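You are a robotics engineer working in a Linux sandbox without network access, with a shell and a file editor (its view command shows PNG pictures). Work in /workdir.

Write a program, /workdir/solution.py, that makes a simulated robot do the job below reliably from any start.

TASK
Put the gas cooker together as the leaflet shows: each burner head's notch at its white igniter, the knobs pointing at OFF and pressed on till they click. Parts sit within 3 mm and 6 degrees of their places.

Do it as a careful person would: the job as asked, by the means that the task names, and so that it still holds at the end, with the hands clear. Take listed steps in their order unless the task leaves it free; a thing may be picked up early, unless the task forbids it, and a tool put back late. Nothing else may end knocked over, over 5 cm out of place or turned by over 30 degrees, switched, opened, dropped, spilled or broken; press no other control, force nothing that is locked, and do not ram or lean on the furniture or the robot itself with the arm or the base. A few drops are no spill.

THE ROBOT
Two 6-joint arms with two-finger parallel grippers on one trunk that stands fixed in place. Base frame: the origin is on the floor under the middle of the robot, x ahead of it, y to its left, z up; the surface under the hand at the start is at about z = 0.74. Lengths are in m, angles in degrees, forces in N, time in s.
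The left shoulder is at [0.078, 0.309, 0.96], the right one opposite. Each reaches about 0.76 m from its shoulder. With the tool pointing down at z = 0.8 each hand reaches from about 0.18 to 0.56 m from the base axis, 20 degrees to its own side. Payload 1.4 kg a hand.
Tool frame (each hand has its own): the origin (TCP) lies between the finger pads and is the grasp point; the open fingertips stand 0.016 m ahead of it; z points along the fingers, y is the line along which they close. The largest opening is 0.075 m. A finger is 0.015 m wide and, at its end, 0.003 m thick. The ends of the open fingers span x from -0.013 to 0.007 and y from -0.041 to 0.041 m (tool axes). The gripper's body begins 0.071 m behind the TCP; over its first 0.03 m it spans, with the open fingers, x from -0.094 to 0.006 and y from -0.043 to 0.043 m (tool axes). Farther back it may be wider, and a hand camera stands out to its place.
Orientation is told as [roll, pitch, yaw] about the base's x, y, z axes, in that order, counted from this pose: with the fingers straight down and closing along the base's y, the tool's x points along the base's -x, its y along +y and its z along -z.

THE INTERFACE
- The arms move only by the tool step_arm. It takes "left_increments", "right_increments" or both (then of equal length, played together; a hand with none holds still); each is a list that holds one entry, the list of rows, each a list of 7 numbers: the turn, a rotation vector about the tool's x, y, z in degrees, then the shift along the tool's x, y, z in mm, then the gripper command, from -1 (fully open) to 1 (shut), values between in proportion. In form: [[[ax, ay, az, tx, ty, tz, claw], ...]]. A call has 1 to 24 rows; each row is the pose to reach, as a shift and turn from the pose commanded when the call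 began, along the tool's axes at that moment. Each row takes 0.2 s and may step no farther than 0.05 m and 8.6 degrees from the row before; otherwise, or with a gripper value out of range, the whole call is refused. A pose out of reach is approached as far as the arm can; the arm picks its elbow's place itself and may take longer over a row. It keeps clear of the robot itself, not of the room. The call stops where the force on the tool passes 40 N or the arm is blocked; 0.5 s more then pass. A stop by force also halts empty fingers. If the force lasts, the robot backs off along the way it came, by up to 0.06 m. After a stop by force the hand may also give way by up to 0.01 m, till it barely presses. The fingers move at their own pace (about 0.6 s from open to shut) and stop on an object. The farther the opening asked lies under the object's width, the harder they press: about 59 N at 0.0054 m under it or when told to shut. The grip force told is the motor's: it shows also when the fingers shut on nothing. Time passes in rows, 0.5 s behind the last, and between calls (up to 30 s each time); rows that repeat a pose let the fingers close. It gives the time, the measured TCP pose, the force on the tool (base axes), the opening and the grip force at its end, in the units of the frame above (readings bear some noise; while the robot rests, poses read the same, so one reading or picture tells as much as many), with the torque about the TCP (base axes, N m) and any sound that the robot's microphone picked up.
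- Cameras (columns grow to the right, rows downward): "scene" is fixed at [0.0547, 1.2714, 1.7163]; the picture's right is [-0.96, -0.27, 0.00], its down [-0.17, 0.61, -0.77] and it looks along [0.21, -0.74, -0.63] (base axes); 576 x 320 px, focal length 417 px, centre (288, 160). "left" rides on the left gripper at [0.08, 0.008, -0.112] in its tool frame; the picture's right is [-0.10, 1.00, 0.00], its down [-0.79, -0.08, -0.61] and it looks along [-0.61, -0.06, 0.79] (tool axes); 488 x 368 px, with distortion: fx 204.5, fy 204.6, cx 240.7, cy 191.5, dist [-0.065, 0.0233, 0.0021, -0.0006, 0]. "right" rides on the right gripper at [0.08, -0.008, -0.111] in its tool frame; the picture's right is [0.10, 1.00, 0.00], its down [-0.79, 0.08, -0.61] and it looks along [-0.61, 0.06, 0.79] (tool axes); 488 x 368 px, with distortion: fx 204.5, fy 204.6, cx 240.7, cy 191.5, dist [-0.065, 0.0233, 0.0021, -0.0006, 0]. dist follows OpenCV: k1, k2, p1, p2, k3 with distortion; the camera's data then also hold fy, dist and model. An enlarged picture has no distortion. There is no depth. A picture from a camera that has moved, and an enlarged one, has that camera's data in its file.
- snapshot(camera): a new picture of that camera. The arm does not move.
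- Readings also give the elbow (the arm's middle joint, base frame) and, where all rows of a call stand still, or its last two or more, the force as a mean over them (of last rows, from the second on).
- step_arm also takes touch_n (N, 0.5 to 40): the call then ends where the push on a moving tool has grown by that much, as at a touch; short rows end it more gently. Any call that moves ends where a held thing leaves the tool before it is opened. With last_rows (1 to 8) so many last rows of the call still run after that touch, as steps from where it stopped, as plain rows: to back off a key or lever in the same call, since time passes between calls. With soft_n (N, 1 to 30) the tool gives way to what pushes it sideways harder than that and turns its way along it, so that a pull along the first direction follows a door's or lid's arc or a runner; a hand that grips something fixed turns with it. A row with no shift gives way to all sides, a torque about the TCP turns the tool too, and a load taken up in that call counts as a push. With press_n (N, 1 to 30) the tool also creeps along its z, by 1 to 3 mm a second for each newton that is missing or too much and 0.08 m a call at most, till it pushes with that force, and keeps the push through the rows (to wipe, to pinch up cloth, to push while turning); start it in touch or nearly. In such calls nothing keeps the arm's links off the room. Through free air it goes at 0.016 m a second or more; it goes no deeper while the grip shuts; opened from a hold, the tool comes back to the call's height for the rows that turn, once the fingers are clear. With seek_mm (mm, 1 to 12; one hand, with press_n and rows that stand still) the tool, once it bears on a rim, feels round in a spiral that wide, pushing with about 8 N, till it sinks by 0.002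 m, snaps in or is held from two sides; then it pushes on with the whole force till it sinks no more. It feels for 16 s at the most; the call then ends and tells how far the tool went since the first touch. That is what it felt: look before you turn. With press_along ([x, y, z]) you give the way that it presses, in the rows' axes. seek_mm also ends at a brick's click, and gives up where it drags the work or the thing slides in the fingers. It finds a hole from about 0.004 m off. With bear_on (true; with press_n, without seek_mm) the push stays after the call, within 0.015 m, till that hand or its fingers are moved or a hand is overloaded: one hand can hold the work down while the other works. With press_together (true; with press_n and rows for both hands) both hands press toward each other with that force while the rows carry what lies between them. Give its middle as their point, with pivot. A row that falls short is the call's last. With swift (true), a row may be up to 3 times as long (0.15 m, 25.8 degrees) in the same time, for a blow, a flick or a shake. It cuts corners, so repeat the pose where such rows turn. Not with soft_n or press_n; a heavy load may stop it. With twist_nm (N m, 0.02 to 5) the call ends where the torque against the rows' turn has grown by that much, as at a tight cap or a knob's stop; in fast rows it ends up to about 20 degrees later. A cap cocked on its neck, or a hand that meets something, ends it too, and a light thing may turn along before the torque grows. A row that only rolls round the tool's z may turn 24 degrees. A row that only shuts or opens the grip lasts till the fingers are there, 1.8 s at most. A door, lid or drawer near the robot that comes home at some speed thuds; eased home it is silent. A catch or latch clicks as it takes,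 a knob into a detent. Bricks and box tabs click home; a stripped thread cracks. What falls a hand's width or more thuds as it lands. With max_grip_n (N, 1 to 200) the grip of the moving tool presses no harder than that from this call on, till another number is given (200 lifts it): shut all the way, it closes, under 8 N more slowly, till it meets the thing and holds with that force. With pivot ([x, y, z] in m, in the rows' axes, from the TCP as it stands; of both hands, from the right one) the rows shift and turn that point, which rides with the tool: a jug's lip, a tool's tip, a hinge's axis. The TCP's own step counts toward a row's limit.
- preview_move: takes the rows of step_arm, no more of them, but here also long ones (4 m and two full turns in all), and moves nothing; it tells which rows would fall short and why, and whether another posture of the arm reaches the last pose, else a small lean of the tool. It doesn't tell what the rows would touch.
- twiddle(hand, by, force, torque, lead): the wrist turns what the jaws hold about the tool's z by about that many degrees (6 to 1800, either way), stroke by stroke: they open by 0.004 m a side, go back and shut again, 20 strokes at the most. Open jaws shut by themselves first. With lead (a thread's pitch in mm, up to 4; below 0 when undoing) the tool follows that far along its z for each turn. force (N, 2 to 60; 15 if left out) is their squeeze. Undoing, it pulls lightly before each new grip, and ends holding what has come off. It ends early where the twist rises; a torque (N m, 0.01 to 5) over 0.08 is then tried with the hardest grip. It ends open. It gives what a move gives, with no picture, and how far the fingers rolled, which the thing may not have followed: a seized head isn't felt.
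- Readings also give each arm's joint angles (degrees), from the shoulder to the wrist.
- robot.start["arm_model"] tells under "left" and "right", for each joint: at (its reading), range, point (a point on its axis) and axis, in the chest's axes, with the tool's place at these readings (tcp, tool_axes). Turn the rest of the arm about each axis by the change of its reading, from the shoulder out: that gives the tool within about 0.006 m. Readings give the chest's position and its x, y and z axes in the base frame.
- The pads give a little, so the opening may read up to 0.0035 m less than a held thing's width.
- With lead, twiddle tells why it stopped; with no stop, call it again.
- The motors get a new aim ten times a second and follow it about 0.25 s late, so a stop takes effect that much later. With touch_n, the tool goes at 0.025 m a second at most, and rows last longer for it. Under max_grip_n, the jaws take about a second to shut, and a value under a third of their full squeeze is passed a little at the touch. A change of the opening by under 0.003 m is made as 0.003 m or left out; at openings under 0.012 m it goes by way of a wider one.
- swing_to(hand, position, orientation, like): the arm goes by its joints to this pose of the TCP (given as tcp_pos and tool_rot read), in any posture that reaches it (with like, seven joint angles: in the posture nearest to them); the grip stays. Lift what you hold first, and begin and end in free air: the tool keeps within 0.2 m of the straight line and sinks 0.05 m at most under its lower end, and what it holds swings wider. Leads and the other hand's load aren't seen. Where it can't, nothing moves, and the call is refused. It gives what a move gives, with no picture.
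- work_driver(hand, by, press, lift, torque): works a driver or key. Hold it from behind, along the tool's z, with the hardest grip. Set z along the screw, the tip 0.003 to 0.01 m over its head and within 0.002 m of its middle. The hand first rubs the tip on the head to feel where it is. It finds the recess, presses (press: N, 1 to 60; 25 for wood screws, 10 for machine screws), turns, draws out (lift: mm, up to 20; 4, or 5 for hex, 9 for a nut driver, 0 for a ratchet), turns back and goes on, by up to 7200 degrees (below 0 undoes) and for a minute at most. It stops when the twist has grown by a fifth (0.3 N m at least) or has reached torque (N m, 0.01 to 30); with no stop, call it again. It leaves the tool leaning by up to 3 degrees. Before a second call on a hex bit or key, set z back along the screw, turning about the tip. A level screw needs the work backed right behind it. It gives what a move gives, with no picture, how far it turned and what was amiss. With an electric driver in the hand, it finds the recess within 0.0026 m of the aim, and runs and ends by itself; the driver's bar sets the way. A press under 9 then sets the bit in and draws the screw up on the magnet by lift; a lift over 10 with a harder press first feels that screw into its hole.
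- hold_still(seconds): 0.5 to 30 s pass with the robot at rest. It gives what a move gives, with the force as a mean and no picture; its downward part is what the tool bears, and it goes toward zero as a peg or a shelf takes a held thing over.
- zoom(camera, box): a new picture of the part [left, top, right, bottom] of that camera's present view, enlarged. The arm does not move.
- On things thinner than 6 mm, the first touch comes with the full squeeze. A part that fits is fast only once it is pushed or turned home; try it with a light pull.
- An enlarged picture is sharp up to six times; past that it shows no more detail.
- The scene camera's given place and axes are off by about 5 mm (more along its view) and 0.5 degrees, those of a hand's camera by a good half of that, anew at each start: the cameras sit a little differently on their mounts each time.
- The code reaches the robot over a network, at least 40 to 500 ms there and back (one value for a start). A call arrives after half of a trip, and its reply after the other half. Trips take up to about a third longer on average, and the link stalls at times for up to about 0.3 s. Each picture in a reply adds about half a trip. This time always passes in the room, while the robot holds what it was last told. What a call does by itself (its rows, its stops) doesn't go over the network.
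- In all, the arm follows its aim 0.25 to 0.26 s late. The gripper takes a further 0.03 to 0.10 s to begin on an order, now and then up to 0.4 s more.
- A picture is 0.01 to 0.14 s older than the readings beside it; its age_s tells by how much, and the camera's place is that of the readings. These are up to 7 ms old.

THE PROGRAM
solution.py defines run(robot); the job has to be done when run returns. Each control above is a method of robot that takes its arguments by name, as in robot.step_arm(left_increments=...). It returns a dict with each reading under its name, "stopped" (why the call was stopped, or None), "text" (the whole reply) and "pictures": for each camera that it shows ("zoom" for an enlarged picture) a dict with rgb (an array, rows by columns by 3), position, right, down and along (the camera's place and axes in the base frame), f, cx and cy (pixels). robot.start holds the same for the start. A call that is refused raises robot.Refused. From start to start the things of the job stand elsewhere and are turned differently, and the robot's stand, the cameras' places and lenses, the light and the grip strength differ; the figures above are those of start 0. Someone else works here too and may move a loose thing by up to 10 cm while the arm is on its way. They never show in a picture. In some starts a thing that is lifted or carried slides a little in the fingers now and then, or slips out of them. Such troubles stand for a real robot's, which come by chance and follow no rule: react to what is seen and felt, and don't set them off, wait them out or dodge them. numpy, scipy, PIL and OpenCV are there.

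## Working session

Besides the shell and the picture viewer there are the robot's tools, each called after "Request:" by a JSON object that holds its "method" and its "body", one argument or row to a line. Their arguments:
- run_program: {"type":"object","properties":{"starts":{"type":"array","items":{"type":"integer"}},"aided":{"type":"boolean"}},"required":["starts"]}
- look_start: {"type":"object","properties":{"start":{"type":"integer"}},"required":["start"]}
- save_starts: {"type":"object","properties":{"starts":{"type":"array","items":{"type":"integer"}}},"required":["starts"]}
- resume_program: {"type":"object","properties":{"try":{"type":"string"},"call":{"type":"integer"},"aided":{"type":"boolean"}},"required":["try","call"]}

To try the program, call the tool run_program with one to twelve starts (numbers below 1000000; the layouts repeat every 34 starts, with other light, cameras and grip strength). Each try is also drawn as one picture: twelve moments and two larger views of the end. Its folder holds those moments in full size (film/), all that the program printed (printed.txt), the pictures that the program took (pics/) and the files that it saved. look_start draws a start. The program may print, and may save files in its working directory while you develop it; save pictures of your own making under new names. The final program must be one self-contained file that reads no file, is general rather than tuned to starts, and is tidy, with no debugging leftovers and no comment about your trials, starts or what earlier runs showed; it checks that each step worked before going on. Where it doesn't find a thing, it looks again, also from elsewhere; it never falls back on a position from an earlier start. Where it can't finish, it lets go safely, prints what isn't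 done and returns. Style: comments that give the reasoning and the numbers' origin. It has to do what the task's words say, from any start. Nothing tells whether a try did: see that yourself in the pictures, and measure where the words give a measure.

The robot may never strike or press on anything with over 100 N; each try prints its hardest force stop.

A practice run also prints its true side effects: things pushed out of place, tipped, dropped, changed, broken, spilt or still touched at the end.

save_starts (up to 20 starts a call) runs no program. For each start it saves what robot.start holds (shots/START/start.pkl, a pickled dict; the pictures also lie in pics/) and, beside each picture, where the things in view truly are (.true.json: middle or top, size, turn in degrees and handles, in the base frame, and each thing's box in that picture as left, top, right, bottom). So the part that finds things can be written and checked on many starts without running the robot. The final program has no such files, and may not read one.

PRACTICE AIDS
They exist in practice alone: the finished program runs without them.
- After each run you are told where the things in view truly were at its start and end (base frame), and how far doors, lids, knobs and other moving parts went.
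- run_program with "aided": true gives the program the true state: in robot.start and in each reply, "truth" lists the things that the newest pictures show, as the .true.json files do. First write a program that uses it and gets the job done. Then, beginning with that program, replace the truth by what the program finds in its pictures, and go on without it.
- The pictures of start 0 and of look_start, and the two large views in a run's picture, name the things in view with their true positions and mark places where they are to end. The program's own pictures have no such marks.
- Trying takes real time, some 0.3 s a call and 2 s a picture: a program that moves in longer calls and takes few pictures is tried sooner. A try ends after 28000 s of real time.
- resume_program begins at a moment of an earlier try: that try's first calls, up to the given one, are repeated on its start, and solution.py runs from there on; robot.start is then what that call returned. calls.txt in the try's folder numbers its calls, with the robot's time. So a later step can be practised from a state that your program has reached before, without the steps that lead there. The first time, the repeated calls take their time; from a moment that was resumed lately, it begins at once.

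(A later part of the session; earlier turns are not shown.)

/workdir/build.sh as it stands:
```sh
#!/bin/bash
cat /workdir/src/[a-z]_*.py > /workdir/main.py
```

Request:
{"method": "run_program", "body": {
  "starts": [197,205,206,207,208,209,210,216,227,229]
}}

```text
start 197: the program ran to its end; ended at 605 s after 458 calls; force stops 0; side effects: none; picture: runs/050_start197/film.png
truly, at the start (base frame, m): gas cooker middle [0.508, 0.218, 0.786], turned -78.0 degrees; burner tray middle [0.365, 0.689, 0.747], turned -92.0 degrees; large burner head middle [0.281, -0.007, 0.753], turned 62.0 degrees; brass flame ring middle [0.265, 0.102, 0.747], turned -101.0 degrees; large burner cap middle [0.28, 0.455, 0.747], turned -107.0 degrees; pan support middle [0.604, 0.604, 0.77], turned 170.0 degrees; burner tray middle [0.364, -0.207, 0.747], turned 4.0 degrees; small burner head middle [0.426, 0.512, 0.753], turned 57.0 degrees; small burner cap middle [0.257, 0.203, 0.747], turned -93.0 degrees; pan support middle [0.56, -0.181, 0.77], turned -96.0 degrees; control knob middle [0.227, 0.265, 0.75], turned -104.0 degrees; control knob middle [0.297, 0.328, 0.75], turned -92.0 degrees
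truly, at the end (base frame, m): gas cooker middle [0.507, 0.218, 0.786], turned -78.0 degrees; burner tray middle [0.518, 0.336, 0.809], turned -139.0 degrees; large burner head middle [0.519, 0.336, 0.823], turned -77.0 degrees; brass flame ring middle [0.518, 0.336, 0.837], turned -38.0 degrees; large burner cap middle [0.518, 0.335, 0.846], turned -165.0 degrees; pan support middle [0.518, 0.337, 0.832], turned 102.0 degrees; burner tray middle [0.561, 0.136, 0.809], turned 105.0 degrees; small burner head middle [0.562, 0.136, 0.823], turned -78.0 degrees; small burner cap middle [0.561, 0.137, 0.837], turned -40.0 degrees; pan support middle [0.56, 0.137, 0.832], turned -78.0 degrees; control knob middle [0.427, 0.164, 0.816], turned -78.0 degrees; control knob middle [0.407, 0.254, 0.816], turned -78.0 degrees
The cooker is put together.
real 1862s

start 205: the program ran to its end; ended at 814 s after 604 calls; force stops 0; side effects: none; picture: runs/050_start205/film.png
truly, at the start (base frame, m): gas cooker middle [0.469, 0.169, 0.786], turned -86.0 degrees; burner tray middle [0.433, 0.576, 0.747], turned -82.0 degrees; large burner head middle [0.267, -0.05, 0.753], turned -166.0 degrees; brass flame ring middle [0.277, 0.065, 0.747], turned -90.0 degrees; large burner cap middle [0.47, 0.442, 0.747], turned 85.0 degrees; pan support middle [0.647, 0.617, 0.77], turned 169.0 degrees; burner tray middle [0.349, -0.228, 0.747], turned 127.0 degrees; small burner head middle [0.271, 0.395, 0.753], turned 176.0 degrees; small burner cap middle [0.26, 0.139, 0.747], turned -87.0 degrees; pan support middle [0.549, -0.156, 0.77], turned 172.0 degrees; control knob middle [0.265, 0.202, 0.75], turned -85.0 degrees; control knob middle [0.247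, 0.26, 0.75], turned 86.0 degrees
truly, at the end (base frame, m): gas cooker middle [0.469, 0.169, 0.786], turned -86.0 degrees; burner tray middle [0.496, 0.285, 0.809], turned -133.0 degrees; large burner head middle [0.497, 0.285, 0.823], turned -86.0 degrees; brass flame ring middle [0.496, 0.285, 0.837], turned -5.0 degrees; large burner cap middle [0.496, 0.284, 0.846], turned 48.0 degrees; pan support middle [0.496, 0.285, 0.832], turned 94.0 degrees; burner tray middle [0.511, 0.08, 0.809], turned -117.0 degrees; small burner head middle [0.512, 0.081, 0.823], turned -86.0 degrees; small burner cap middle [0.513, 0.08, 0.837], turned -71.0 degrees; pan support middle [0.511, 0.079, 0.832], turned -176.0 degrees; control knob middle [0.382, 0.128, 0.816], turned -87.0 degrees; control knob middle [0.375, 0.22, 0.816], turned -85.0 degrees
Trying anew, as the small head has rolled under the small cap.
The cooker is put together.
real 2098s

start 206: the program ran to its end; ended at 809 s after 626 calls; force stops 0; side effects: none; picture: runs/050_start206/film.png
truly, at the start (base frame, m): gas cooker middle [0.559, 0.215, 0.786], turned -91.0 degrees; burner tray middle [0.386, 0.591, 0.747], turned 164.0 degrees; large burner head middle [0.31, -0.033, 0.753], turned 10.0 degrees; brass flame ring middle [0.325, 0.053, 0.747], turned 177.0 degrees; large burner cap middle [0.366, 0.431, 0.747], turned 173.0 degrees; pan support middle [0.596, 0.623, 0.77], turned 95.0 degrees; burner tray middle [0.449, -0.191, 0.747], turned -144.0 degrees; small burner head middle [0.336, 0.324, 0.753], turned 102.0 degrees; small burner cap middle [0.354, 0.132, 0.747], turned -100.0 degrees; pan support middle [0.674, -0.152, 0.77], turned 50.0 degrees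; control knob middle [0.348, 0.202, 0.75], turned 95.0 degrees; control knob middle [0.374, 0.259, 0.75], turned 179.0 degrees
truly, at the end (base frame, m): gas cooker middle [0.559, 0.215, 0.786], turned -91.0 degrees; burner tray middle [0.597, 0.327, 0.809], turned 133.0 degrees; large burner head middle [0.598, 0.327, 0.823], turned -91.0 degrees; brass flame ring middle [0.597, 0.327, 0.837], turned -154.0 degrees; large burner cap middle [0.597, 0.327, 0.846], turned 152.0 degrees; pan support middle [0.596, 0.325, 0.832], turned 89.0 degrees; burner tray middle [0.592, 0.123, 0.809], turned -124.0 degrees; small burner head middle [0.593, 0.123, 0.823], turned -92.0 degrees; small burner cap middle [0.594, 0.123, 0.837], turned -88.0 degrees; pan support middle [0.591, 0.121, 0.832], turned 89.0 degrees; control knob middle [0.468, 0.182, 0.816], turned -92.0 degrees; control knob middle [0.47, 0.274, 0.816], turned -92.0 degrees
Trying anew, as the large head has rolled under the flame ring.
The cooker is put together.
real 2125s

start 207: the program ran to its end; ended at 865 s after 713 calls; force stops 0; side effects: none; picture: runs/050_start207/film.png
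truly, at the start (base frame, m): gas cooker middle [0.594, 0.104, 0.786], turned -90.0 degrees; burner tray middle [0.412, 0.508, 0.747], turned -174.0 degrees; large burner head middle [0.56, -0.171, 0.753], turned -3.0 degrees; brass flame ring middle [0.416, -0.051, 0.747], turned 7.0 degrees; large burner cap middle [0.388, 0.242, 0.747], turned -85.0 degrees; pan support middle [0.623, 0.478, 0.77], turned 46.0 degrees; burner tray middle [0.395, -0.37, 0.747], turned -4.0 degrees; small burner head middle [0.366, 0.366, 0.753], turned -74.0 degrees; small burner cap middle [0.409, 0.033, 0.747], turned -91.0 degrees; pan support middle [0.575, -0.391, 0.77], turned -13.0 degrees; control knob middle [0.411, 0.099, 0.75], turned -115.0 degrees; control knob middle [0.404, 0.173, 0.75], turned 92.0 degrees
truly, at the end (base frame, m): gas cooker middle [0.594, 0.104, 0.786], turned -90.0 degrees; burner tray middle [0.629, 0.218, 0.809], turned 140.0 degrees; large burner head middle [0.629, 0.218, 0.823], turned -91.0 degrees; brass flame ring middle [0.629, 0.218, 0.837], turned 4.0 degrees; large burner cap middle [0.629, 0.218, 0.846], turned -106.0 degrees; pan support middle [0.628, 0.219, 0.832], turned 1.0 degrees; burner tray middle [0.63, 0.014, 0.809], turned 115.0 degrees; small burner head middle [0.631, 0.014, 0.823], turned -91.0 degrees; small burner cap middle [0.631, 0.014, 0.837], turned -108.0 degrees; pan support middle [0.631, 0.014, 0.832], turned 91.0 degrees; control knob middle [0.504, 0.069, 0.816], turned -89.0 degrees; control knob middle [0.504, 0.161, 0.816], turned -89.0 degrees
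Trying anew, as the large head has rolled under the large cap.
Trying anew, as the small cap is not seen in the fingers.
The cooker is put together.
real 2189s

start 208: the program ran to its end; ended at 962 s after 707 calls; force stops 0; side effects: none; picture: runs/050_start208/film.png
truly, at the start (base frame, m): gas cooker middle [0.454, 0.294, 0.786], turned -102.0 degrees; burner tray middle [0.242, 0.664, 0.747], turned 87.0 degrees; large burner head middle [0.273, -0.035, 0.753], turned 135.0 degrees; brass flame ring middle [0.221, 0.066, 0.747], turned -65.0 degrees; large burner cap middle [0.221, 0.402, 0.747], turned 8.0 degrees; pan support middle [0.52, 0.686, 0.77], turned -43.0 degrees; burner tray middle [0.31, -0.244, 0.747], turned 94.0 degrees; small burner head middle [0.24, 0.541, 0.753], turned -40.0 degrees; small burner cap middle [0.228, 0.176, 0.747], turned -91.0 degrees; pan support middle [0.548, -0.061, 0.77], turned 173.0 degrees; control knob middle [0.239, 0.251, 0.75], turned -90.0 degrees; control knob middle [0.229, 0.324, 0.75], turned -70.0 degrees
truly, at the end (base frame, m): gas cooker middle [0.454, 0.294, 0.786], turned -102.0 degrees; burner tray middle [0.512, 0.397, 0.809], turned 35.0 degrees; large burner head middle [0.513, 0.397, 0.823], turned -102.0 degrees; brass flame ring middle [0.513, 0.396, 0.837], turned -90.0 degrees; large burner cap middle [0.512, 0.396, 0.846], turned -135.0 degrees; pan support middle [0.512, 0.396, 0.832], turned -12.0 degrees; burner tray middle [0.469, 0.198, 0.809], turned -139.0 degrees; small burner head middle [0.47, 0.198, 0.823], turned -102.0 degrees; small burner cap middle [0.47, 0.198, 0.837], turned -53.0 degrees; pan support middle [0.469, 0.198,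 0.832], turned 168.0 degrees; control knob middle [0.359, 0.279, 0.816], turned -103.0 degrees; control knob middle [0.378, 0.369, 0.816], turned -102.0 degrees
The cooker is put together.
real 2333s

start 209: the program ran to its end; ended at 820 s after 644 calls; force stops 0; side effects: none; picture: runs/050_start209/film.png
truly, at the start (base frame, m): gas cooker middle [0.539, 0.224, 0.786], turned 92.0 degrees; burner tray middle [0.342, 0.565, 0.747], turned 26.0 degrees; large burner head middle [0.264, -0.104, 0.753], turned 168.0 degrees; brass flame ring middle [0.373, -0.057, 0.747], turned -38.0 degrees; large burner cap middle [0.28, 0.307, 0.747], turned -82.0 degrees; pan support middle [0.56, 0.559, 0.77], turned 33.0 degrees; burner tray middle [0.396, -0.316, 0.747], turned -154.0 degrees; small burner head middle [0.273, 0.39, 0.753], turned -69.0 degrees; small burner cap middle [0.27, 0.067, 0.747], turned -47.0 degrees; pan support middle [0.584, -0.131, 0.77], turned 92.0 degrees; control knob middle [0.295, 0.155, 0.75], turned -167.0 degrees; control knob middle [0.364, 0.231, 0.75], turned 178.0 degrees
truly, at the end (base frame, m): gas cooker middle [0.539, 0.224, 0.786], turned 92.0 degrees; burner tray middle [0.499, 0.314, 0.809], turned -13.0 degrees; large burner head middle [0.507, 0.11, 0.823], turned 92.0 degrees; brass flame ring middle [0.508, 0.11, 0.837], turned -7.0 degrees; large burner cap middle [0.507, 0.11, 0.846], turned -151.0 degrees; pan support middle [0.499, 0.314, 0.832], turned 92.0 degrees; burner tray middle [0.507, 0.109, 0.809], turned -111.0 degrees; small burner cap middle [0.499, 0.313, 0.837], turned -116.0 degrees; pan support middle [0.506, 0.109, 0.832], turned 92.0 degrees; control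 knob middle [0.631, 0.171, 0.816], turned 91.0 degrees; control knob middle [0.627, 0.263, 0.816], turned 91.0 degrees
The cooker is put together.
real 2137s

start 210: the simulator could not run this start; take another

start 216: the program ran to its end; ended at 620 s after 479 calls; force stops 0; side effects: none; picture: runs/050_start216/film.png
truly, at the start (base frame, m): gas cooker middle [0.424, 0.282, 0.786], turned 88.0 degrees; burner tray middle [0.26, 0.655, 0.747], turned 16.0 degrees; large burner head middle [0.226, 0.023, 0.753], turned -3.0 degrees; brass flame ring middle [0.209, 0.116, 0.747], turned -88.0 degrees; large burner cap middle [0.23, 0.402, 0.747], turned -96.0 degrees; pan support middle [0.44, 0.61, 0.77], turned -175.0 degrees; burner tray middle [0.312, -0.181, 0.747], turned -115.0 degrees; small burner head middle [0.213, 0.518, 0.753], turned -57.0 degrees; small burner cap middle [0.229, 0.185, 0.747], turned -88.0 degrees; pan support middle [0.563, -0.062, 0.77], turned -3.0 degrees; control knob middle [0.215, 0.25, 0.75], turned -116.0 degrees; control knob middle [0.244, 0.324, 0.75], turned -50.0 degrees; cooker leaflet middle [0.707, 0.246, 0.873], turned -87.0 degrees
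truly, at the end (base frame, m): gas cooker middle [0.424, 0.282, 0.786], turned 88.0 degrees; burner tray middle [0.391, 0.374, 0.809], turned -33.0 degrees; large burner head middle [0.385, 0.171, 0.823], turned 88.0 degrees; brass flame ring middle [0.385, 0.171, 0.837], turned 6.0 degrees; large burner cap middle [0.386, 0.171, 0.846], turned -125.0 degrees; pan support middle [0.389, 0.375, 0.832], turned 179.0 degrees; burner tray middle [0.385, 0.17, 0.809], turned 10.0 degrees; small burner head middle [0.392, 0.374, 0.823], turned 89.0 degrees; small burner cap middle [0.392, 0.375, 0.837], turned 20.0 degrees; pan support middle [0.383, 0.169, 0.832], turned -2.0 degrees; control knob middle [0.513, 0.223, 0.816], turned 89.0 degrees; control knob middle [0.515, 0.315, 0.816], turned 88.0 degrees
Trying anew, as the robot's body is in the way.
The cooker is put together.
real 1776s

start 227: the program ran to its end; ended at 679 s after 477 calls; force stops 0; side effects: none; picture: runs/050_start227/film.png
truly, at the start (base frame, m): gas cooker middle [0.432, 0.121, 0.786], turned -86.0 degrees; burner tray middle [0.375, 0.484, 0.747], turned -24.0 degrees; large burner head middle [0.238, -0.085, 0.753], turned -26.0 degrees; brass flame ring middle [0.431, -0.218, 0.747], turned -46.0 degrees; large burner cap middle [0.238, 0.265, 0.747], turned -83.0 degrees; pan support middle [0.59, 0.509, 0.77], turned -60.0 degrees; burner tray middle [0.293, -0.257, 0.747], turned -85.0 degrees; small burner head middle [0.207, 0.371, 0.753], turned -36.0 degrees; small burner cap middle [0.239, 0.023, 0.747], turned -177.0 degrees; pan support middle [0.474, -0.371, 0.77], turned -18.0 degrees; control knob middle [0.25, 0.145, 0.75], turned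 -128.0 degrees; control knob middle [0.186, 0.183, 0.75], turned 121.0 degrees
truly, at the end (base frame, m): gas cooker middle [0.432, 0.121, 0.786], turned -86.0 degrees; burner tray middle [0.459, 0.237, 0.809], turned -46.0 degrees; large burner head middle [0.459, 0.236, 0.823], turned -86.0 degrees; brass flame ring middle [0.459, 0.236, 0.837], turned -12.0 degrees; large burner cap middle [0.459, 0.237, 0.846], turned -68.0 degrees; pan support middle [0.459, 0.237, 0.832], turned -86.0 degrees; burner tray middle [0.474, 0.032, 0.809], turned 40.0 degrees; small burner head middle [0.475, 0.032, 0.823], turned -85.0 degrees; small burner cap middle [0.475, 0.032, 0.837], turned -132.0 degrees; pan support middle [0.474, 0.031, 0.832], turned 5.0 degrees; control knob middle [0.345, 0.079, 0.816], turned -86.0 degrees; control knob middle [0.338, 0.171, 0.816], turned -87.0 degrees
The cooker is put together.
real 1864s

start 229: the simulator could not run this start; take another
```

```bash
cd /workdir && cp tmp/main_v41.py solution.py; for d in runs/050_start*; do echo "== ${d##*start}: $(grep -E 'SLOTS|PRETEND|Trying|Stopped' $d/out.txt | sed -E 's/ +SLOTS (l|s)[a-z]+ head [a-z]+ (r|c)[a-z]+/\1\2/; s/ slant /@/; s/Trying anew, as/TRY/; s/ +/ /g' | cut -c1-70| paste -sd' ')"; done
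```

```text
== 197: lr 1.0@40/39 lc 0.2@40/40 sc 0.8@40/40 sc 0.8@40/40 lc 0.2@40/39
== 205: lr 0.5@40/40 lc 0.0@40/40 sc 0.2@40/41  PRETEND sc 0.8@40/40  PRETEND sc -0.2@40/40  PRETEND TRY the small head has rolled under the small cap. sc 0.0@40/40 sc -0.8@40/40 lc -0.5@40/39
== 206: lr -0.8@41/46  PRETEND lr -0.8@41/43  PRETEND lr -0.2@41/44  PRETEND TRY the large head has rolled under the flame ring. lr -0.2@41/46 lc -0.2@41/44 sc 0.0@45/47 sc 0.0@45/49 lc 0.2@41/43
== 207: lr -1.2@44/48 lc -2.0@44/46  PRETEND lc -1.0@44/52  PRETEND lc -3.2@44/48  PRETEND TRY the large head has rolled under the large cap. lr 0.0@44/48 lc 0.5@44/47 TRY the small cap is not seen in the fingers. lc 0.5@44/49 sc 0.0@51/56 sc -0.2@51/55 lc 0.8@44/49
== 208: lr 0.0@40/40 lc 0.0@40/40 sc 1.5@39/40 sc 1.2@39/40 lc 0.0@40/39  PRETEND lc 0.5@40/40  PRETEND lc -0.5@40/40  PRETEND lr -0.5@40/40 lc -1.5@40/40 sc 1.2@39/40 lc -1.5@40/40
== 209: lr -0.2@40/40 sc 0.8@40/40 lc -0.8@40/40 sc 0.8@40/40  PRETEND sc 0.2@40/40  PRETEND sc 0.8@40/40  PRETEND sc -0.5@40/40 sc -0.5@40/40 lc -0.8@40/40
== 210: lr 0.0@45/48 lc 1.2@45/47 sc 1.5@49/53
== 216: lr 0.8@40/40 sc 1.0@40/40 TRY the robot's body is in the way. lc 1.0@40/40 sc 1.0@40/40 lc 1.0@40/41
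== 227: lr -0.5@40/40 lc 1.2@40/39 sc 0.2@40/40 sc -0.5@40/41 lc 1.0@40/40
== 229: lr -1.0@40/40 sc -0.2@39/41 lc 0.8@40/40
```

```bash
cd /workdir; for s in 210 229; do echo == $s; ls runs/050_start$s | paste -sd' '; tail -5 runs/050_start$s/out.txt | cut -c1-200; done; free -m | head -2; df -h /workdir | tail -1; du -sh runs; cmp solution.py tmp/main_v41.py && echo "solution.py = v41"; diff tmp/main_v41.py main.py
```

```text
== 210
out.txt ov pics plans.pkl printed.txt solution.py
     319_see_cooker  q0.53 k0.66 [2.6 -3.2 -0.6|0.2 0.1 -0.1]
     320_see_cooker  q0.51 k0.61 [-0.6 0.4 0.0|-0.2 -0.1 -0.4]
     321_see_dial  q0.07 k0.00 [5.8 -0.7 0.1|-0.0 -0.0 -0.0]
   miss [0.8 -0.5 6.5|-0.2 -0.2 -0.1] d0.7,1.2,0.4
   press 4
== 229
out.txt ov pics plans.pkl printed.txt solution.py
   rub
     278_see_load pan support q0.53 k0.61 [-0.0 -0.0 -0.0|-0.0 0.0 0.0]
     280_see_cooker  q0.57 k0.61 [1.3 0.5 0.8|-0.3 -0.1 0.4]
   miss [0.1 -1.0 4.2|-0.5 0.0 -0.3]
   press 1.5
               total        used        free      shared  buff/cache   available
Mem:            3984         422        3168          13         689        3562
/dev/vda        252G   48G   34G  60% /
46G	runs
solution.py = v41
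1081a1082
> HEADS, ON_HEAD = (LARGE_HEAD, SMALL_HEAD), (RING, LARGE_CAP, SMALL_CAP)
1090a1092
>         self.picture = None                             # the last view of it on its seat, and its pose in there
1203a1206,1209
>     def covers(self, part):
>         """The ring and the cap that lie on this part, if it is a head."""
>         return [p for p in self.over(part) if p.kind in ON_HEAD and part.kind in HEADS]
> 
1545a1552,1577
> def turn_by_slots(head, top):
>     """How far a covered head is turned; None if the pictures do not tell.
> 
>     The flame slots under `top` are matched with those that were seen along with the notch.  They are
>     dark, up to 6 degrees wide and 16 or more apart, and 21.5 mm over the head's foot."""
>     angles, darks = np.arange(0, 360, 0.25) * DEG, []
>     outward = np.c_[np.cos(angles), np.sin(angles), 0 * angles]
>     for part in (head, top):
>         view, T = part.picture
>         T = T @ flat(0, 0, head.kind.seated - part.kind.seated, -yaw_of(part.home))
>         pixels = view.project(carried(T, head.kind.radius * outward + 21.5 * MM * UP))
>         shade = read_image(view.image, pixels[None]).mean(2)
>         filled = cv2.morphologyEx(shade, cv2.MORPH_CLOSE, np.ones((1, 33)))
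>         eye = inverse(T)[:3, 3]
>         shown = (outward @ eye > 0.55 * np.linalg.norm(eye[:2])) & view.inside(pixels)
>         darks.append(np.where(shown, np.minimum(1 - (shade[0] + 1) / (filled[0] + 1), 0.4), np.nan))
>     matches = []
>     for shift in range(-30, 31):
>         pair = np.array([np.roll(darks[0], shift), darks[1]])
>         pair = pair[:, np.isfinite(pair).all(0)]
>         if pair.shape[1] > 200 and pair.std(1).min() > 0.01:        # three slots or so
>             matches.append((np.corrcoef(pair)[0, 1], shift * angles[1]))
>     likeness, angle = max(matches, default=(0, 0))
>     return angle if likeness > 0.6 else None
> 
> 
1553c1585
<     def face(self, arm, target, height=HIGH_UP, swivel=0.0):
---
>     def face(self, arm, target, height=HIGH_UP, swivel=0.0, aslant=False):
1559c1591
<             for lean in np.arange(-16, 60, 4) * DEG:
---
>             for lean in np.arange(24 if aslant else -16, 60, 4) * DEG:
1812a1845,1847
>         if not kind.folds:                              # a round part's turn cannot be seen
>             seen.place = seen.place @ flat(0, 0, 0, yaw_of(inverse(seen.place) @ cooker @ part.home))
>         part.picture = view, seen.place
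1820a1856,1858
> MOST_TURN = 4.2 * DEG                                   # the task's 6 degrees, less the measurement's error
> 
> 
2026,2027c2064
<         on_head = part.kind in (RING, LARGE_CAP, SMALL_CAP)
<         if not any(fitting.attempt(shift * MM, rubbing=k > 3 or not on_head)
---
>         if not any(fitting.attempt(shift * MM, rubbing=k > 3 or part.kind not in ON_HEAD)
2040,2042c2077,2078
<         # The task allows 3 mm and 6 degrees; the rest is left for the measurement's error.  Beyond
<         # that, a round part that lies level is in its recess, which leaves it less than 2 mm of play.
<         if np.linalg.norm(miss[:3]) > 3.2 * MM or tilt_of(found) > 2.5 * DEG or abs(miss[5]) > 4.2 * DEG:
---
>         # The task allows 3 mm.  A part that lies level and about that near is in its recess, with under 2 mm of play.
>         if np.linalg.norm(miss[:3]) > 3.2 * MM or tilt_of(found) > 2.5 * DEG or abs(miss[5]) > MOST_TURN:
2047c2083
<     def sightings(self, part):
---
>     def sightings(self, part, aslant=False):
2053c2089
<                 self.eyes.face(arm, place, HOB + 0.11, swivel)
---
>                 self.eyes.face(arm, place, HOB + 0.11, swivel, aslant)
2066a2103,2115
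>     def examine_covered(self, head):
>         """A head may roll in its cup under what goes on it; note it as not home if its flame slots show that."""
>         top, rolled = max(self.world.covers(head), key=lambda p: p.kind.seated), None
>         for seen in self.sightings(top, aslant=True):
>             angle = None if seen is None or head.picture is None else turn_by_slots(head, top)
>             if angle is not None:
>                 if abs(angle) < MOST_TURN:
>                     return True
>                 rolled = head.home @ flat(0, 0, 0, angle)
>         if rolled is not None:
>             self.world.unseat(head, rolled)
>         return rolled is None
> 
2077a2127,2131
>         elif part.kind in HEADS:                        # a picture of its slots, for when its notch is hidden
>             any(self.is_home(part, seen) for seen in self.sightings(part, aslant=True))
>         for head in self.world.seated():
>             if part in self.world.covers(head) and not self.examine_covered(head):
>                 raise Trouble(f"the {head.kind.name} has rolled under the {part.kind.name}")
2085a2140,2141
>                 elif world.covers(part):
>                     self.examine_covered(part)
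2156c2212
<         while tries < 16:                               # a tumbled part takes up to six stages to its seat
---
>         while tries < 24:                               # taking a burner apart and redoing it takes some 14 stages
```

```bash
cd /workdir && ./build.sh && cp main.py solution.py && wc -l solution.py && awk 'length>120' solution.py | wc -l && python -c "import ast;ast.parse(open('solution.py').read())" && df -h . && du -sh runs && ls runs | tail -20
```

```text
2246 solution.py
0
Filesystem      Size  Used Avail Use% Mounted on
/dev/vda        252G   48G   34G  60% /
46G	runs
044_start200
044_start201
044_start202
044_start203
044_start204
045_start197
046_start197
047_start197
048_start197
049_start197
050_start197
050_start205
050_start206
050_start207
050_start208
050_start209
050_start210
050_start216
050_start227
050_start229
```

```bash
cd /workdir && sed -n 1,420p solution.py
```

```text
"""Put the gas cooker together.

Every thing is known by its outline.  The hand cameras fit these outlines to their pictures, which
gives a thing's pose relative to the camera to a few tenths of a millimetre.  The arms' own readings
are off by up to a centimetre, so they only carry the hand from one look to the next: each grasp and
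each placing is steered by what the camera sees of the part and of its seat.

Poses are 4 x 4 matrices, lengths are metres and angles radians; shapes are written in millimetres.
"""
import math
import re
from contextlib import contextmanager, suppress
from functools import cached_property, lru_cache
from itertools import chain

import cv2
import numpy as np
from scipy.spatial import ConvexHull

cv2.setNumThreads(1)

MM = 0.001
DEG = math.pi / 180
TABLE = 0.74                # height of the table, from the task
HOB = TABLE + 0.0623        # height of the cooker's top sheet
HIGH_UP = TABLE + 0.25      # hands at this height pass over everything
UP = np.array([0.0, 0.0, 1.0])


class Trouble(Exception):
    """A step did not work; the caller looks again and tries anew."""


class Stuck(Exception):
    """There is no way to go on."""


# ---------------------------------------------------------------- poses

def pose(rotation=None, position=(0, 0, 0)):
    T = np.eye(4)
    if rotation is not None:
        T[:3, :3] = rotation
    T[:3, 3] = position
    return T


def turn(vector):
    return cv2.Rodrigues(np.asarray(vector, float))[0]


def turn_x(a):
    c, s = math.cos(a), math.sin(a)
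    return np.array([[1, 0, 0], [0, c, -s], [0, s, c]])


def turn_y(a):
    c, s = math.cos(a), math.sin(a)
    return np.array([[c, 0, s], [0, 1, 0], [-s, 0, c]])


def turn_z(a):
    c, s = math.cos(a), math.sin(a)
    return np.array([[c, -s, 0], [s, c, 0], [0, 0, 1]])


def inverse(T):
    return pose(T[:3, :3].T, -T[:3, :3].T @ T[:3, 3])


def carried(T, points):
    return np.asarray(points, float) @ T[:3, :3].T + T[:3, 3]


def from_vector(x):
    """The pose with shift x[:3] and rotation vector x[3:]."""
    return pose(turn(x[3:]), x[:3])


def to_vector(T):
    R = T[:3, :3]
    axis = np.array([R[2, 1] - R[1, 2], R[0, 2] - R[2, 0], R[1, 0] - R[0, 1]]) / 2
    sine = np.linalg.norm(axis)
    return np.r_[T[:3, 3], axis * math.atan2(sine, (np.trace(R) - 1) / 2) / max(sine, 1e-12)]


def between(A, B):
    """B as seen from A, as a vector."""
    return to_vector(inverse(A) @ B)


def flat(x, y, z, yaw=0.0):
    return pose(turn_z(yaw), (x, y, z))


def yaw_of(T):
    return math.atan2(T[1, 0] - T[0, 1], T[0, 0] + T[1, 1])


def tilt_of(T):
    return math.acos(min(1.0, T[2, 2]))


def shifted(T, shift):
    return pose(T[:3, :3], T[:3, 3] + shift)


def raised(T, height):
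    return shifted(T, height * UP)


def hand_down(heading, lean=0.0):
    """Fingers down, the camera behind them as seen along `heading`, their tips leaning ahead."""
    return turn_z(heading) @ turn_y(math.pi - lean)


def grid(reach, step):
    """Level shifts that fill a disc."""
    n = int(reach / step + 0.5)
    x, y = np.mgrid[-n:n + 1, -n:n + 1].reshape(2, -1) * step
    return np.c_[x, y, 0 * x][np.hypot(x, y) < reach + step / 2]


# ---------------------------------------------------------------- shapes

class Shape:
    """Edges that show in a picture, and solids that hide edges and stand in the hand's way."""

    def __init__(self):
        self.arcs, self.lines, self.sides, self.fillets, self.tubes, self.hulls = [], [], [], [], [], []

    def arc(self, radius, z, centre=(0, 0), gap=0.0, weight=1.0, under=False):
        """A level circle, left open for `gap` to each side of its -y; one `under` a thing shows only from below."""
        self.arcs.append((np.array([*centre, z]) * MM, radius * MM, gap, weight, under))

    def path(self, *points, weight=1.0, key=0):
        """Straight edges; `key` is 1 for those that tell how the thing is turned."""
        points = np.array(points, float) * MM
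        self.lines += [(a, b, weight, key) for a, b in zip(points, points[1:])]

    def tube(self, radius, low, high, centre=(0, 0), bore=0.0, weight=1.0):
        """An upright cylinder; with a weight, its two side outlines count as edges."""
        self.tubes.append(np.array([*centre, bore, radius, low, high]) * MM)
        if weight:
            self.sides.append((np.array(centre) * MM, radius * MM, low * MM, high * MM, weight))

    def solid(self, corners):
        planes = ConvexHull(np.array(corners, float) * MM).equations
        self.hulls.append(np.unique(planes.round(7), axis=0))

    def box(self, low, high, yaw=0.0):
        self.solid([turn_z(yaw) @ (x, y, z) for x in (low[0], high[0])
                    for y in (low[1], high[1]) for z in (low[2], high[2])])

    def spigot(self, radius, high, bore=0.0):
        """The chamfered boss under a part.  Its face tells a part that lies upside down."""
        self.tube(radius, 1.5, high, bore=bore, weight=0.5)
        self.arc(radius, 1.5, weight=0.5)
        self.arc(radius - 1.5, 0, weight=2, under=True)

    def handle(self, half_x, half_y, low, high, radius):
        """A bar with rounded edges.  It tells the turn only but for a half, so its key is 0.5."""
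        x, y, z = half_x - radius, half_y - radius, high - radius
        corners = np.array([(x, y, z), (-x, y, z), (-x, -y, z), (x, -y, z)])
        for a, b in zip(corners, np.roll(corners, 1, 0)):
            self.fillets += [(a * MM, b * MM, radius * MM, np.sign(a + b)),
                             (a * MM, np.r_[a[:2], low + radius] * MM, radius * MM, np.sign(a) * (1, 1, 0))]
        rims = [c + radius * np.sign(c) * axis for c in corners for axis in np.eye(3)]
        self.solid(rims + [(*rim[:2], low) for rim in rims])

    def sample(self, eye, step):
        """Rows of point (3), direction (3), weight and key, `step` apart along all edges."""
        def spread(length):
            n = max(1, round(length / step))
            return (np.arange(n) + 0.5) / n

        rows = [np.zeros((0, 8))]
        for centre, radius, gap, weight, under in self.arcs:
            if under and eye[2] > centre[2]:
                continue
            span = 2 * (math.pi - gap)
            a = gap - math.pi / 2 + span * spread(radius * span)
            c, s, o = np.cos(a), np.sin(a), 0 * a
            rows.append(np.column_stack([centre + radius * np.column_stack([c, s, o]), -s, c, o, o + weight, o]))
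        lines = list(self.lines)
        for centre, radius, low, high, weight in self.sides:
            dx, dy = eye[:2] - centre
            if math.hypot(dx, dy) > 1.1 * radius:
                for side in (-1, 1):
                    a = math.atan2(dy, dx) + side * math.acos(radius / math.hypot(dx, dy))
                    foot = np.array([centre[0] + radius * math.cos(a), centre[1] + radius * math.sin(a), low])
                    lines.append((foot, foot + (high - low) * UP, weight, 0))
        for a, b, radius, outward in self.fillets:      # a rounded edge shows where the line of sight grazes it
            side = np.cross(b - a, eye - a)
            side *= radius / np.linalg.norm(side)
            lines += [(a + s, b + s, 1.0, 0.5) for s in (side, -side) if (s * outward >= 0).all()]
        for a, b, weight, key in lines:
            length = np.linalg.norm(b - a)
            t = spread(length)[:, None]
            rows.append(np.hstack([a + t * (b - a), 0 * t + [*(b - a) / length, weight, key]]))
        return np.vstack(rows)

    @cached_property
    def edge_points(self):
        ends = [end for line in self.lines for end in line[:2]]
        return np.vstack([self.sample(UP, 6 * MM)[:, :3], *ends])

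    def hides(self, points, eye, grow):
        """Which points lie behind the solids, grown by `grow`, as seen from the eye."""
        ray = eye - points
        hidden = np.zeros(len(points), bool)
        rise = np.where(np.abs(ray[:, 2]) < 1e-9, 1e-9, ray[:, 2])
        run = (ray[:, :2] ** 2).sum(1) + 1e-12
        for x, y, bore, radius, low, high in self.tubes:
            a, b = (low - grow - points[:, 2]) / rise, (high + grow - points[:, 2]) / rise
            enter, leave = np.maximum(np.minimum(a, b), 0), np.minimum(np.maximum(a, b), 1)
            start = points[:, :2] - (x, y)
            nearest = np.clip(-(start * ray[:, :2]).sum(1) / run, enter, leave)
            r = np.linalg.norm(start + np.array([nearest, enter, leave])[..., None] * ray[:, :2], axis=2)
            hidden |= (leave > enter) & (r[0] < radius + grow) & (r[1:].max(0) > (bore - grow if bore else -1))
        for planes in self.hulls:
            rate = ray @ planes[:, :3].T
            rate[np.abs(rate) < 1e-12] = 1e-12
            t = (grow - points @ planes[:, :3].T - planes[:, 3]) / rate
            hidden |= np.where(rate < 0, t, 0).max(1, initial=0) < np.where(rate > 0, t, 1).min(1, initial=1)
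        return hidden

    def gaps(self, points):
        """A lower bound of each point's distance from the solids."""
        gap = np.full(len(points), 1.0)
        for x, y, bore, radius, low, high in self.tubes:
            r = np.hypot(points[:, 0] - x, points[:, 1] - y)
            across = np.maximum(r - radius, bore - r) if bore else r - radius
            gap = np.minimum(gap, np.maximum(across, np.maximum(points[:, 2] - high, low - points[:, 2])))
        for planes in self.hulls:
            gap = np.minimum(gap, (points @ planes[:, :3].T + planes[:, 3]).max(1))
        return gap


# All sizes below were measured in enlarged pictures of the things themselves.
# The cooker's frame: middle of the top sheet, +y from the knobs to the burners (toward OFF).
LARGE, SMALL = (-102.0, 39.5), (102.0, 39.5)            # the burners' axes
SPINDLES = (-46.0, -86.5), (46.0, -86.5)
HALF_X, HALF_Y = 196.2, 124.7


def cooker_shape():
    s = Shape()
    x, y = HALF_X, HALF_Y
    s.path((-x, -y, 0), (x, -y, 0), (x, y, 0), (-x, y, 0), (-x, -y, 0), weight=0.4)
    s.box((-x, -y, -62), (x, y, 0))
    s.box((x, 62, -30), (x + 31, 78, -14))              # the gas pipe
    for centre, cup, igniter in ((LARGE, 20, 28), (SMALL, 16, 22)):
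        mouth = cup - 3.6
        for radius, z, weight in ((34, 0, 0.5), (34, 4, 1), (32, 6, 1), (cup, 6, 0.5), (cup, 20, 1),
                                  (mouth, 20, 1), (mouth - 1.5, 18.5, 1)):
            s.arc(radius, z, centre, weight=weight)
        s.tube(34, 0, 4, centre)
        s.tube(32, 0, 6, centre, weight=0)
        s.tube(cup, 6, 20, centre, bore=mouth)
        s.tube(mouth, 0, 18.5, centre, bore=mouth - 1.5, weight=0)
        s.tube(2.25, 6, 28, (centre[0], centre[1] - igniter))
        s.tube(1.0, 28, 33, (centre[0], centre[1] - igniter), weight=0)
    for x, y in SPINDLES:
        add_dial(s, x, y)
    return s


def add_dial(s, x=0, y=0, mark_weight=1):
    """A spindle with its collar and the triangle that marks OFF."""
    for radius, z in ((11, 0), (11, 3), (1.8, 14.5)):
        s.arc(radius, z, (x, y))
    s.tube(11, 0, 3, (x, y), weight=0)
    s.tube(2.8, 3, 12.5, (x, y))
    s.path((x, y + 22, 0), (x + 4.45, y + 33, 0), (x - 4.45, y + 33, 0), (x, y + 22, 0), weight=mark_weight)
    return s


def tray_shape():
    s = Shape()
    for radius, z, weight in ((68, 14, 1), (63.4, 14, 1), (54.5, 3, 1), (34.6, 3, 1), (34.6, 0, 0.5)):
        s.arc(radius, z, weight=weight)
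    s.tube(54.5, 0, 3, bore=34.6, weight=0)
    for bore, radius, low, high in ((57, 59.5, 3, 6), (60.2, 62.5, 7, 10), (63.4, 66.5, 11.5, 14)):
        s.tube(radius, low, high, bore=bore, weight=0)  # the sloping wall, in steps
    return s


def head_shape(radius, mouth, notch, spigot):
    """The notch is at -y."""
    s = Shape()
    gap = math.asin(notch / radius)
    rim, back = -radius * math.cos(gap), 4.4 - radius
    s.arc(radius, 26, gap=gap)
    s.arc(radius, 13, gap=gap, weight=0.5)
    s.arc(mouth, 26)
    s.arc(mouth - 1.2, 24.8)
    s.arc(mouth - 1.2, 19, weight=0.5)
    for z in (13, 26):
        s.path((-notch, rim, z), (-notch, back, z), (notch, back, z), (notch, rim, z), weight=2, key=1)
    s.tube(radius, 13, 26, bore=mouth)
    s.tube(mouth, 13, 24.8, bore=mouth - 1.2, weight=0)
    s.tube(mouth, 13, 19, weight=0)
    s.spigot(spigot, 13)
    s.arc(radius - 0.9, 12, gap=gap, under=True)
    return s


def ring_shape():
    s = Shape()
    for radius, z, weight in ((29, 15, 1), (29, 6, 0.5), (13.1, 15, 1), (11.9, 13.8, 1), (11.9, 0, 0.3)):
        s.arc(radius, z, weight=weight)
    s.tube(29, 6, 15, bore=13.1)
    s.tube(16, 0, 13.8, bore=11.9, weight=0)
    s.spigot(17.5, 6, bore=11.9)
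    return s


def cap_shape(radius, spigot):
    s = Shape()
    s.arc(radius, 12)
    s.arc(radius, 6)
    s.tube(radius, 6, 12)
    s.tube(radius / 2, 6, 14, weight=0)                 # the dome
    s.spigot(spigot, 6)
    return s


def support_shape():
    """The four arms lie along x and y."""
    s = Shape()
    for radius in (73, 69.6):
        s.arc(radius, 0)
        s.arc(radius, 12)
    s.tube(73, 0, 12, bore=69.6, weight=0)
    profile = (78, 0), (78, 59), (37.4, 59), (37.4, 50.5), (71.6, 50.5), (71.6, 12)
    for yaw in np.arange(4) * 90 * DEG:
        s.box((71.6, -1.55, 0), (78, 1.55, 59), yaw)
        s.box((37.4, -1.55, 50.5), (78, 1.55, 59), yaw)
        for y in (-1.55, 1.55):
            s.path(*[turn_z(yaw) @ (x, y, z) for x, z in profile], key=1)
    return s


def knob_shape():
    """The white line is at +y."""
    s = Shape()
    s.arc(16.88, 8.94)
    s.arc(17.87, 0)
    s.arc(3, 0, weight=2, under=True)
    s.tube(16.88, 0, 8.94, weight=0)
    s.handle(5.65, 16.5, 8.94, 20.7, 2.35)
    s.path(*[(x, y, 21.05) for x, y in ((-1.06, 3.9), (-1.06, 16.45), (1.06, 16.45), (1.06, 3.9), (-1.06, 3.9))],
           weight=2, key=1)
    return s


# A finger in the tool's frame: x, z and how thick it is there.  The first row is the corner of
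# its tip on the camera's side, which is the lowest point of a hand that leans.
FINGER = np.array([(6.5, 16, 3.1), (-6, 16, 3.1), (-26, -11.5, 7.8), (7, -11.5, 7.8),
                   (8.3, -54, 24.4), (-58, -54, 24.4), (-92, -71, 30), (8.3, -71, 30)])
# By touch, its back is fuller than it looks.
FINGER_BACK = np.array([(-33, -16, 9), (-50, -28, 13), (-73, -38, 17), (-92, -54, 24), (-92, -71, 30)])
TIP = np.array([FINGER[0, 0], 0, FINGER[0, 1]]) * MM


def finger_edges(width):
    """The outlines of the fingers that their own camera sees."""
    s = Shape()
    half = width / MM / 2
    for side in (-1, 1):
        for edge in (((6.6, 3.1, 15.8), (7, 7.8, -11.5), (8.3, 24.4, -54)),
                     ((6.5, 0.2, 16), (-6, 0, 15.3), (-38.4, 0.7, -28.5))):
            s.path(*[(x, side * (half + y), z) for x, y, z in edge])
    return s


def hand_shape(width):
    """What of the hand hides things from its own camera."""
    s = Shape()
    half = width / MM / 2
    for side in (-1, 1):
        for rows in (FINGER[:4], FINGER[2:6], FINGER[4:]):
            s.solid([(x, side * (half + y), z) for x, z, thick in rows for y in (0, thick)])
    s.box((-95, -70, -110), (8, 70, -68))
    return s


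@lru_cache(maxsize=32)
def hand_solids(width):
    """The fingers and the gripper's body, as the corners of other things meet them."""
    s = Shape()
    for side in (-1, 1):
        for rows in (FINGER[:4], np.vstack([FINGER[[2, 3, 4, 7]], FINGER_BACK])):
            s.solid([(x, side * (width / MM / 2 + y), z) for x, z, thick in rows for y in (0, thick)])
    s.box((-94, -43, -101), (6, 43, -71))
    return s


def hand_points(width):
    """Points all over the fingers, the gripper's body and the camera, to keep clear of things."""
    corners = np.vstack([FINGER[[7, 4, 3, 0, 1]], FINGER_BACK])
    rim = [a + t * (b - a) for a, b in zip(corners, corners[1:]) for t in np.arange(4) / 4]
    points = [(x, side * (width / MM / 2 + y), z) for x, z, thick in rim for y in (0, thick) for side in (-1, 1)]
    points += [(x, y, z) for x in (-94, -44, 6) for y in (-43, 0, 43) for z in (-71, -101)]
    points += [turn_z(a) @ (r, 0, z) - (44, 0, 0) for r, z in ((43, -120), (43, -140), (31, -170), (31, -205))
               for a in np.arange(8) * 45 * DEG]
    points += [(x, y, z) for x, z in ((91, -105), (103, -123), (84, -141), (69, -122)) for y in (-23, 0, 23)]
    points += [(x, 0, -118) for x in (20, 35, 50)]
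    return np.array(points) * MM


# ---------------------------------------------------------------- fitting shapes to pictures

def read_image(image, where):
    where = where.astype(np.float32)
    return cv2.remap(image, where[..., 0], where[..., 1], cv2.INTER_LINEAR, borderMode=cv2.BORDER_REPLICATE)


class View:
```

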